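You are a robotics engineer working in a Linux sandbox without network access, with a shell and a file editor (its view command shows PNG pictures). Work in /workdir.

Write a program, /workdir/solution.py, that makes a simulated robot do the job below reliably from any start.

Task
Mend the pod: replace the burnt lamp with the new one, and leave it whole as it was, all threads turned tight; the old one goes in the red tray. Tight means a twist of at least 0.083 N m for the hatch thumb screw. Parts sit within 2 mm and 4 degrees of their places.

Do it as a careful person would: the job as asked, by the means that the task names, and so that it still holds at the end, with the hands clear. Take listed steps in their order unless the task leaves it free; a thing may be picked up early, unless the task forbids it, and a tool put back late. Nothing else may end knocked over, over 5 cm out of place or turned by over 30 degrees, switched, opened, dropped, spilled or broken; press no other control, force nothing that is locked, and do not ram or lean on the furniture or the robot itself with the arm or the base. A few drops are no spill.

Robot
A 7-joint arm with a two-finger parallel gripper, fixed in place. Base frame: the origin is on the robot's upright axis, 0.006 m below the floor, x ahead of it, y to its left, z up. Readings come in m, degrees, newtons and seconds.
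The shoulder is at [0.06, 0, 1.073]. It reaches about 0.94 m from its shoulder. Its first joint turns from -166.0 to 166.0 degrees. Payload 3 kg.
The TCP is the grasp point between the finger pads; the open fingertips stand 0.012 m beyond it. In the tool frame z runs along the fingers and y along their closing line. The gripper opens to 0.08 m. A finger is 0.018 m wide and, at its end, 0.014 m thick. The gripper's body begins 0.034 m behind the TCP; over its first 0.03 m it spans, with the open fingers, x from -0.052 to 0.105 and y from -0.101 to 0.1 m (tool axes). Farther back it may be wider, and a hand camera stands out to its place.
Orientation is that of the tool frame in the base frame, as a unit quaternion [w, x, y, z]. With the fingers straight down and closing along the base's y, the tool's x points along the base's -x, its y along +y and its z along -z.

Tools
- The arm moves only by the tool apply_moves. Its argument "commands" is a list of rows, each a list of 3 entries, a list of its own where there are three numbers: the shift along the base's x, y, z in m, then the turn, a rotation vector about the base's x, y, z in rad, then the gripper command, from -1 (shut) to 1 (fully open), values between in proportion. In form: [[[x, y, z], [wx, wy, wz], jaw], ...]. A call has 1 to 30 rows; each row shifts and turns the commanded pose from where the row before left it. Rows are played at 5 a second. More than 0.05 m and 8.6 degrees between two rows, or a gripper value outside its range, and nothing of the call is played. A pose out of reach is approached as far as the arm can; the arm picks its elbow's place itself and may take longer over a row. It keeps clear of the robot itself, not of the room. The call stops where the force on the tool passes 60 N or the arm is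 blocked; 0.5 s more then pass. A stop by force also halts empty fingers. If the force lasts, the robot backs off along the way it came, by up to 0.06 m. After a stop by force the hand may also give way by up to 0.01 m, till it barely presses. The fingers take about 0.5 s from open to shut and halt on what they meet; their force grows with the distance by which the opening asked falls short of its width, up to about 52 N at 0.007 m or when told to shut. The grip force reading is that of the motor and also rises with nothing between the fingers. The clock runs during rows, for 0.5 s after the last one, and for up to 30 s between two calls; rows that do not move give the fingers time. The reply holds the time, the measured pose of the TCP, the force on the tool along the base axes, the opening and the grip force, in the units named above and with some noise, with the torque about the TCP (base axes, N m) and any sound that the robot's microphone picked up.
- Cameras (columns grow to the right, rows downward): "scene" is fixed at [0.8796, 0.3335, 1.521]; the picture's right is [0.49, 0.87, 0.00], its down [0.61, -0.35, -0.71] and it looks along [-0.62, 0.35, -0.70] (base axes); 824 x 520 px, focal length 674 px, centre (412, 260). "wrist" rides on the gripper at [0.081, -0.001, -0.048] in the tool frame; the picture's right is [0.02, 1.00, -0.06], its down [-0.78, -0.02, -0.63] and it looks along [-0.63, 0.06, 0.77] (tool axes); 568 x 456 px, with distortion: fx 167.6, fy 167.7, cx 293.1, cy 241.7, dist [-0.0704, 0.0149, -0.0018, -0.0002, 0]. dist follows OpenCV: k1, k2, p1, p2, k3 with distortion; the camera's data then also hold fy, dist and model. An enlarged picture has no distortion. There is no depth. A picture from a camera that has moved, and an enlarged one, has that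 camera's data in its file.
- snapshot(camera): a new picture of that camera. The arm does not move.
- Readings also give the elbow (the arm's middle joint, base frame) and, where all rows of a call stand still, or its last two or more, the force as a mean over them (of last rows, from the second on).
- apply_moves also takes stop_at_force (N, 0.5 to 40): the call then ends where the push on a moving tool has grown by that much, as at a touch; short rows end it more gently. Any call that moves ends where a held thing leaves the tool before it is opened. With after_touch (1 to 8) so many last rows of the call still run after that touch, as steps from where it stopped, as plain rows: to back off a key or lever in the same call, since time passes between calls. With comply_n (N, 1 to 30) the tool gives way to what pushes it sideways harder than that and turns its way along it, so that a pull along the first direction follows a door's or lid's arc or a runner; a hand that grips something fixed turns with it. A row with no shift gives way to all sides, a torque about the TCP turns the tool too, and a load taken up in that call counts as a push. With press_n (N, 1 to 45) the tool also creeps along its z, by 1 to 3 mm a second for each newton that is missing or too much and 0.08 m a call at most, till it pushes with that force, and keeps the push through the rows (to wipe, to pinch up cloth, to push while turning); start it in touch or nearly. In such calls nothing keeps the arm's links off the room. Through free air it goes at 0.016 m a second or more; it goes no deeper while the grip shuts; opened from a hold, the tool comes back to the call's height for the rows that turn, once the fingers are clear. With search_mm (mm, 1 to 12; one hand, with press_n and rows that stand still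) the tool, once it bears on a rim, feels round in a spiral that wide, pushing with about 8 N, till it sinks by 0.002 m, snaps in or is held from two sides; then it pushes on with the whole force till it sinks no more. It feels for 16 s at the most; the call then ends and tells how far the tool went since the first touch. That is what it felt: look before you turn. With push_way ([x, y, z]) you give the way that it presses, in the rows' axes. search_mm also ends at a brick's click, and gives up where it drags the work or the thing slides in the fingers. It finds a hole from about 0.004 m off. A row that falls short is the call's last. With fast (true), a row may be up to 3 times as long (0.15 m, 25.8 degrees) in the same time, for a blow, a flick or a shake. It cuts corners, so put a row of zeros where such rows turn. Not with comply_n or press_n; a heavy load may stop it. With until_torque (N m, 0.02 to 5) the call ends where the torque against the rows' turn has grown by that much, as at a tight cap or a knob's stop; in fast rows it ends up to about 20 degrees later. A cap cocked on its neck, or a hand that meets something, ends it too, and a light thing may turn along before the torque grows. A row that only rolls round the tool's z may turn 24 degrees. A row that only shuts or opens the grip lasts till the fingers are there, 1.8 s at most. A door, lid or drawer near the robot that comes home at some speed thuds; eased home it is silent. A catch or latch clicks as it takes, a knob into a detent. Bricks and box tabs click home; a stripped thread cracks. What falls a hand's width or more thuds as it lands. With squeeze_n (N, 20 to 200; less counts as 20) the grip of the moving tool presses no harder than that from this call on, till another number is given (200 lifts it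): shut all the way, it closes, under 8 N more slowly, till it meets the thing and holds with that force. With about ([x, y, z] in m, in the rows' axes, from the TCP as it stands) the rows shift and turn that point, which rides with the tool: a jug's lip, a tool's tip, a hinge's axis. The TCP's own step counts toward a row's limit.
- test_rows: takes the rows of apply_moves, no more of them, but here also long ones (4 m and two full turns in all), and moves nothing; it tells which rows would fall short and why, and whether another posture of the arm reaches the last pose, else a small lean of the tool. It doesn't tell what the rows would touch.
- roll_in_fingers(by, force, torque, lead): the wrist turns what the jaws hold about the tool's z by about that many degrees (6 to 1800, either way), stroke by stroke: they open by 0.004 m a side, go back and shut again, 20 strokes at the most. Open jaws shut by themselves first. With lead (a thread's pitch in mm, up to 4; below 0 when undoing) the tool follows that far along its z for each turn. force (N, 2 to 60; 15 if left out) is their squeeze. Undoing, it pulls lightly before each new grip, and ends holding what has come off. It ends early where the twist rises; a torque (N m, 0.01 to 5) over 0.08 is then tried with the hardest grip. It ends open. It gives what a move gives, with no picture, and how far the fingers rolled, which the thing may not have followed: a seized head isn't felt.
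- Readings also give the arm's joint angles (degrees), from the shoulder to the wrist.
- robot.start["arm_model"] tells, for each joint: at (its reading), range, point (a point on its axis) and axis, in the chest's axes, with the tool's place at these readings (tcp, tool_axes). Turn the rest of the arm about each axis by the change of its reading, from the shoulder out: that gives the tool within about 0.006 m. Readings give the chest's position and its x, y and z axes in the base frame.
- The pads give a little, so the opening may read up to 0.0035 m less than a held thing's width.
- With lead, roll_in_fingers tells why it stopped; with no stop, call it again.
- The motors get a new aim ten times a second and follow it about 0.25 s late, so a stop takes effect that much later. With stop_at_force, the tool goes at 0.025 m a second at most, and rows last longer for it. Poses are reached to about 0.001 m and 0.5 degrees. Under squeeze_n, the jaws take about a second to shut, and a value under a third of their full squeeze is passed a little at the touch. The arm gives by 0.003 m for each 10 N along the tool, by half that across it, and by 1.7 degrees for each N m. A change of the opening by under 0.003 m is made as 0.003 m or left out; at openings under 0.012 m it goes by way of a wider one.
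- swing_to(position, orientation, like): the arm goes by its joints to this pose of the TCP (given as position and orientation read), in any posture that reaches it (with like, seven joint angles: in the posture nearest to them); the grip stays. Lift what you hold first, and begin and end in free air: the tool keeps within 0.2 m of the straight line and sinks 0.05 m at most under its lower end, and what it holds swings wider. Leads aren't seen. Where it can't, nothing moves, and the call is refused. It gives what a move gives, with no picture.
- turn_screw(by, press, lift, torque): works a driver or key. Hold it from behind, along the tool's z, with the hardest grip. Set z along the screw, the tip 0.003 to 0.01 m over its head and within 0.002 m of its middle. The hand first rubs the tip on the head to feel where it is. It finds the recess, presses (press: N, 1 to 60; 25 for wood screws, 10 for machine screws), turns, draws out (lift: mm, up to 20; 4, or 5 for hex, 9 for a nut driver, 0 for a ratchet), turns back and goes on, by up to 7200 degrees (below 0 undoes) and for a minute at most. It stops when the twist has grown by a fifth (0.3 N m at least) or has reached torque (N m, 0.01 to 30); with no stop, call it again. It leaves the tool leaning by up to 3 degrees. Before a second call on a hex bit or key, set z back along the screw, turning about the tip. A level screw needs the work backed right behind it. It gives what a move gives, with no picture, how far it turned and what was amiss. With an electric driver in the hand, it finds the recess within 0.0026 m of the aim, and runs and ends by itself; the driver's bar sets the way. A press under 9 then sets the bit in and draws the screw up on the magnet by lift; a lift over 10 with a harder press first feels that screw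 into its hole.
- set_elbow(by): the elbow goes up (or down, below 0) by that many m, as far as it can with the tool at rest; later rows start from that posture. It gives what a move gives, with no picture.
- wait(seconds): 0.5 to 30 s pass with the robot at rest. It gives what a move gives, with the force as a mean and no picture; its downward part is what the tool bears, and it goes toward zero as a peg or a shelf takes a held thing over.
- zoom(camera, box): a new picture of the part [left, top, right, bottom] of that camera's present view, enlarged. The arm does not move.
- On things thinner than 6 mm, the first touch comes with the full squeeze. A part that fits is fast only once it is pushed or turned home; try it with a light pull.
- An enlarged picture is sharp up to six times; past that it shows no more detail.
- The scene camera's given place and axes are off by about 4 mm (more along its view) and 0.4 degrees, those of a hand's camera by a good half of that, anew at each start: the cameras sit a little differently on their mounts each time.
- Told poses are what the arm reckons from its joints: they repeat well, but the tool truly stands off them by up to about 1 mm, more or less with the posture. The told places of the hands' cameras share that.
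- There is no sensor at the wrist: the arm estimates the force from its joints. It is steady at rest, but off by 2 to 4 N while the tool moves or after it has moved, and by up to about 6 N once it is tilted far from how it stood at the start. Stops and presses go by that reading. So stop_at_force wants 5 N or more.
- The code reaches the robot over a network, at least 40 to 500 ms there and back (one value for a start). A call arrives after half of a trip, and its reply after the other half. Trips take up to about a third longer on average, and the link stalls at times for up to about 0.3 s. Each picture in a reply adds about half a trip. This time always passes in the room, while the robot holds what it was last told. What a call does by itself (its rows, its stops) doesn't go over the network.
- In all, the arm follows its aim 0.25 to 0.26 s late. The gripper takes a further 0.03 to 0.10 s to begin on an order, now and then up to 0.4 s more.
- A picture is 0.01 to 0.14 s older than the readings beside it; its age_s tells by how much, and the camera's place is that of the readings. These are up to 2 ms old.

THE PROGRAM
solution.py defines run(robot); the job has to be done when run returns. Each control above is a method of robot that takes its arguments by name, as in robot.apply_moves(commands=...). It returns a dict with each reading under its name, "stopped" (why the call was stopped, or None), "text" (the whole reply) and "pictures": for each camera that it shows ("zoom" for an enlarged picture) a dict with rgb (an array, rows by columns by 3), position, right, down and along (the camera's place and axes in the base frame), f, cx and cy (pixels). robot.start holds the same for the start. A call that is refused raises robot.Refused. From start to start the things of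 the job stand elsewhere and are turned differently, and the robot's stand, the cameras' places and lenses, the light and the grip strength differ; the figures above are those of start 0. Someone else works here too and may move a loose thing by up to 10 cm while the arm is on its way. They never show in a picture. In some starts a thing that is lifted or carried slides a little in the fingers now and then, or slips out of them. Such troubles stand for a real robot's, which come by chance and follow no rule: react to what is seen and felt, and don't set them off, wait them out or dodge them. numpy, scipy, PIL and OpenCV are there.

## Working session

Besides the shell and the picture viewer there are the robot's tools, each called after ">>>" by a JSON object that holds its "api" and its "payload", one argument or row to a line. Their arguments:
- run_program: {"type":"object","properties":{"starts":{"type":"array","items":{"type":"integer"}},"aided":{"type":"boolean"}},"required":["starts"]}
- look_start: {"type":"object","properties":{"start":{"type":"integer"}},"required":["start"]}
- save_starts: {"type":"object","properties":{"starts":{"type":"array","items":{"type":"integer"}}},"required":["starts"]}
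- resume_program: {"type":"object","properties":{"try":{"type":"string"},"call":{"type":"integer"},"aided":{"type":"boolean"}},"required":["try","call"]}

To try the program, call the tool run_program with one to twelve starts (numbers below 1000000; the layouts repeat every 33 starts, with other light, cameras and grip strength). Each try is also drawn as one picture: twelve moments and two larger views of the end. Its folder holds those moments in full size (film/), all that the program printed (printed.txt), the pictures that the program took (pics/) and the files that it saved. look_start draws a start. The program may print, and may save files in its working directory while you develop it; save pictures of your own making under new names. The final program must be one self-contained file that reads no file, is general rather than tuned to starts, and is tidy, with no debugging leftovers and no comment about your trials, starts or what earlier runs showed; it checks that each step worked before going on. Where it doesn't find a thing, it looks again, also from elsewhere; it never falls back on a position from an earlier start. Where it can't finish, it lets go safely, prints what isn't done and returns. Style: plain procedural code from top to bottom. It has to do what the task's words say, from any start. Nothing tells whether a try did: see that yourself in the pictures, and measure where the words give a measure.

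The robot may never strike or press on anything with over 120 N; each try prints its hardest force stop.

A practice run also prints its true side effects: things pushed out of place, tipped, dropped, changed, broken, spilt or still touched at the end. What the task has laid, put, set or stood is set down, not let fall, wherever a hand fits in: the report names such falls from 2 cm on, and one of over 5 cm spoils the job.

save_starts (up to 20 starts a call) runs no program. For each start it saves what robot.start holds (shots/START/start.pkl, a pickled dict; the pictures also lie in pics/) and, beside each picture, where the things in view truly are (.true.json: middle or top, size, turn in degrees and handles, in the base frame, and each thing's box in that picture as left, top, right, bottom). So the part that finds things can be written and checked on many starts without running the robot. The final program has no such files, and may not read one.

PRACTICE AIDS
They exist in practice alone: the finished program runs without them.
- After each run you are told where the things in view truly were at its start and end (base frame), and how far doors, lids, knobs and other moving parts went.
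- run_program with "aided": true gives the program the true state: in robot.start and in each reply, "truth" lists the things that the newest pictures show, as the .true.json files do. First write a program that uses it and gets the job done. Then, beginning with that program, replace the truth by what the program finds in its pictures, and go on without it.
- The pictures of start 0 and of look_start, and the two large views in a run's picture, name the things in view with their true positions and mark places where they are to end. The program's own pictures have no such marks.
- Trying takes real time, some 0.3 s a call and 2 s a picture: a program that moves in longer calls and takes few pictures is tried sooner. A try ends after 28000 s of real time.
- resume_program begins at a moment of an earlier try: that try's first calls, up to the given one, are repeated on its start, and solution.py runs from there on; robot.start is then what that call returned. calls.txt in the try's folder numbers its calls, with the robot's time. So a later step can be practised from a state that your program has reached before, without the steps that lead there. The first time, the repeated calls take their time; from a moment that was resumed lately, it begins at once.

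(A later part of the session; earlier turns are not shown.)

View /workdir/pics/chk_054.png

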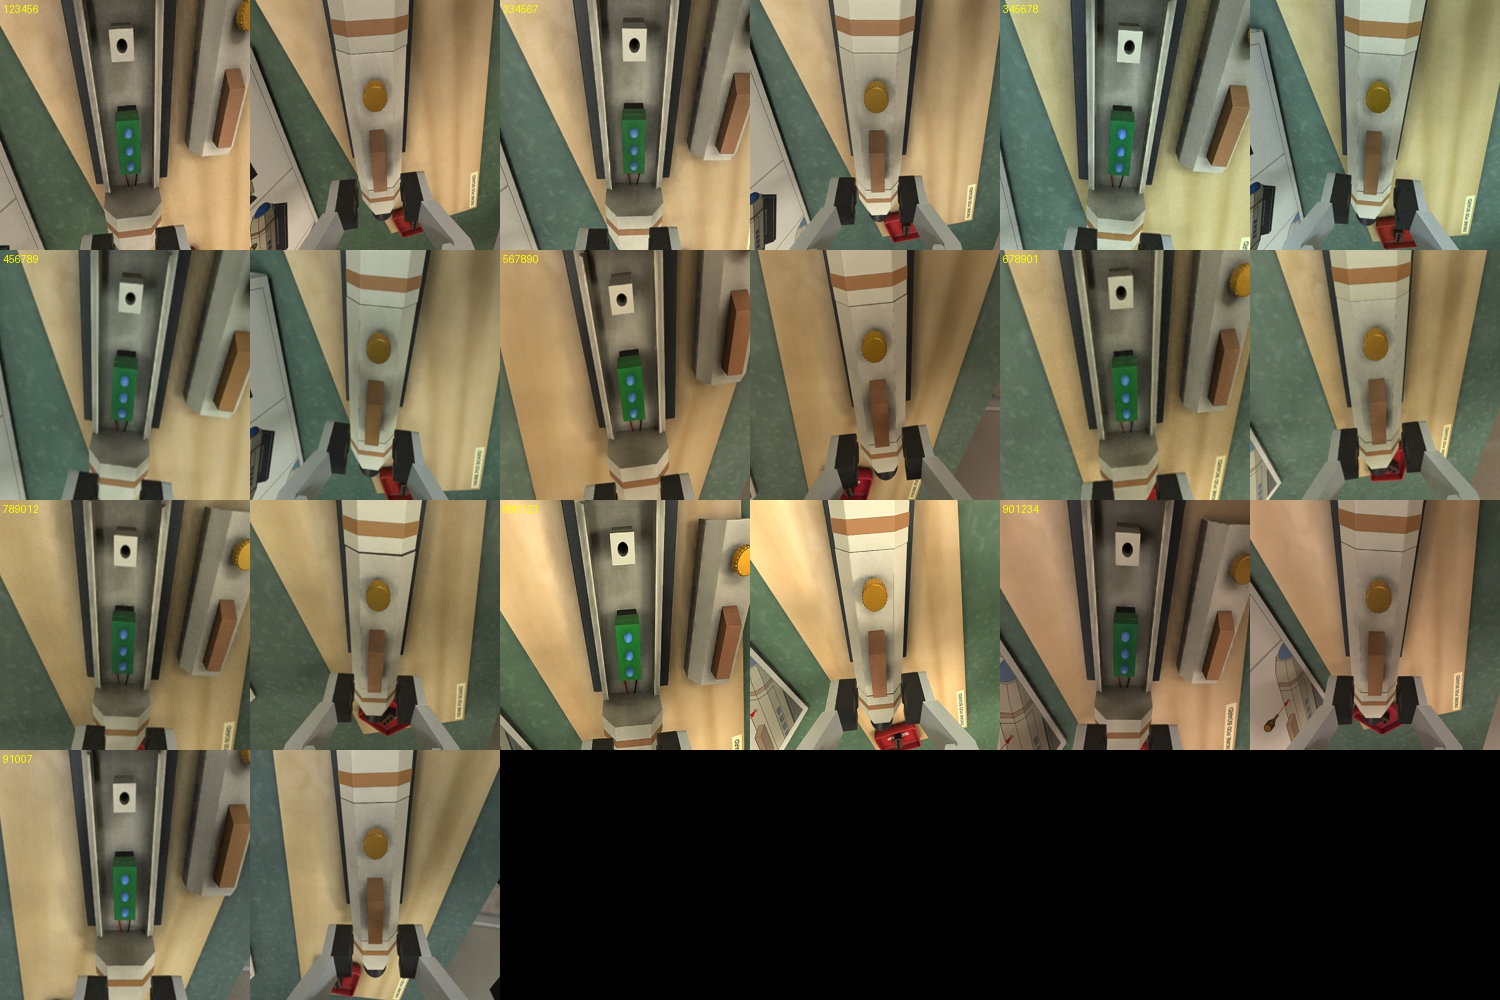

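View /workdir/pics/seq_054_start901234.png

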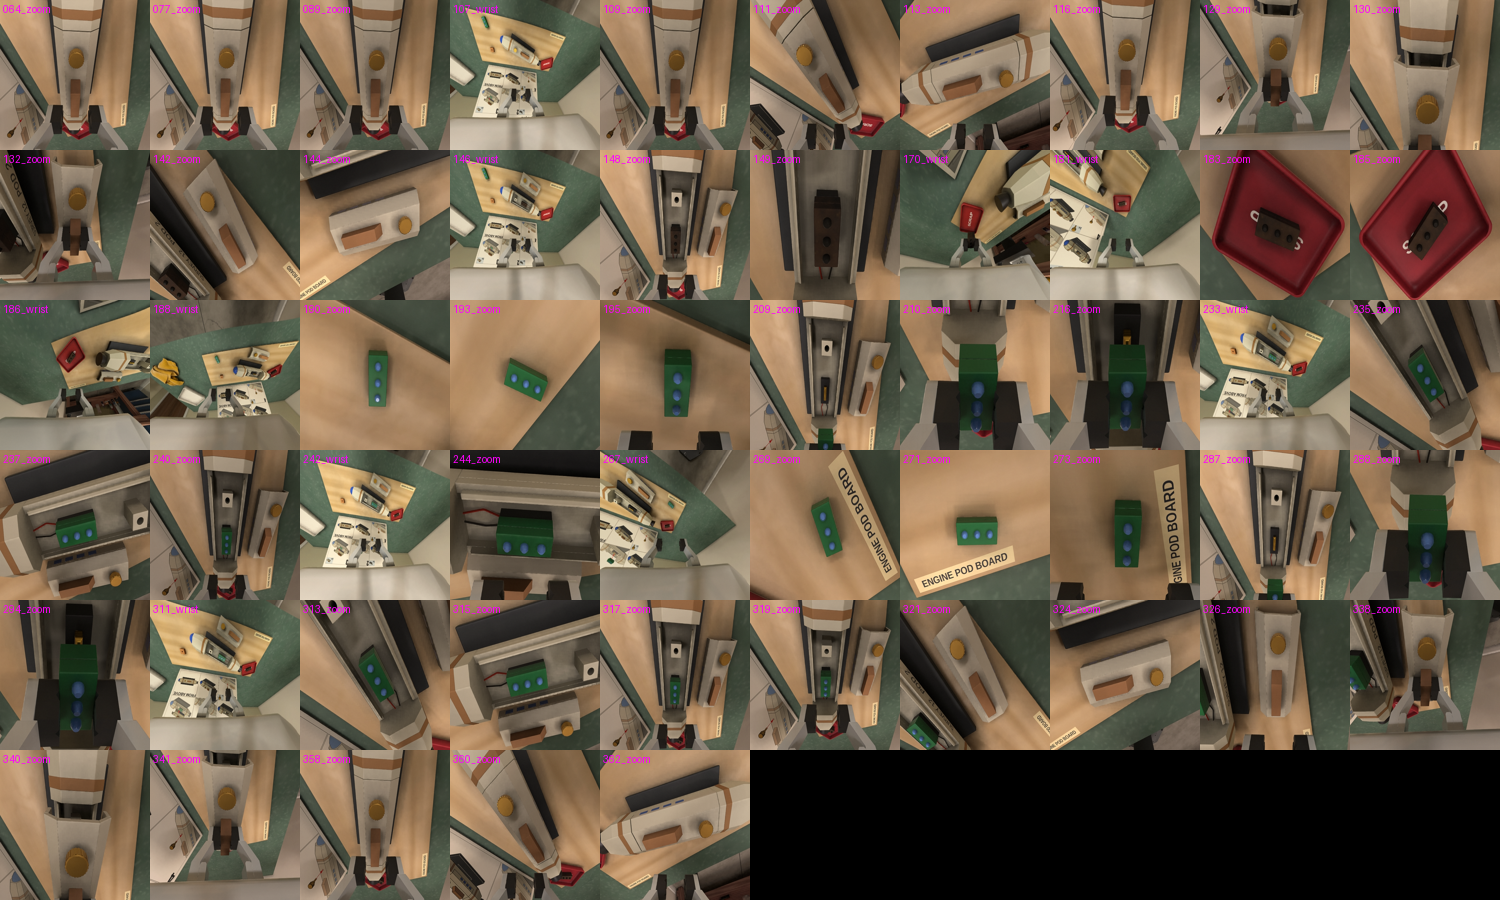

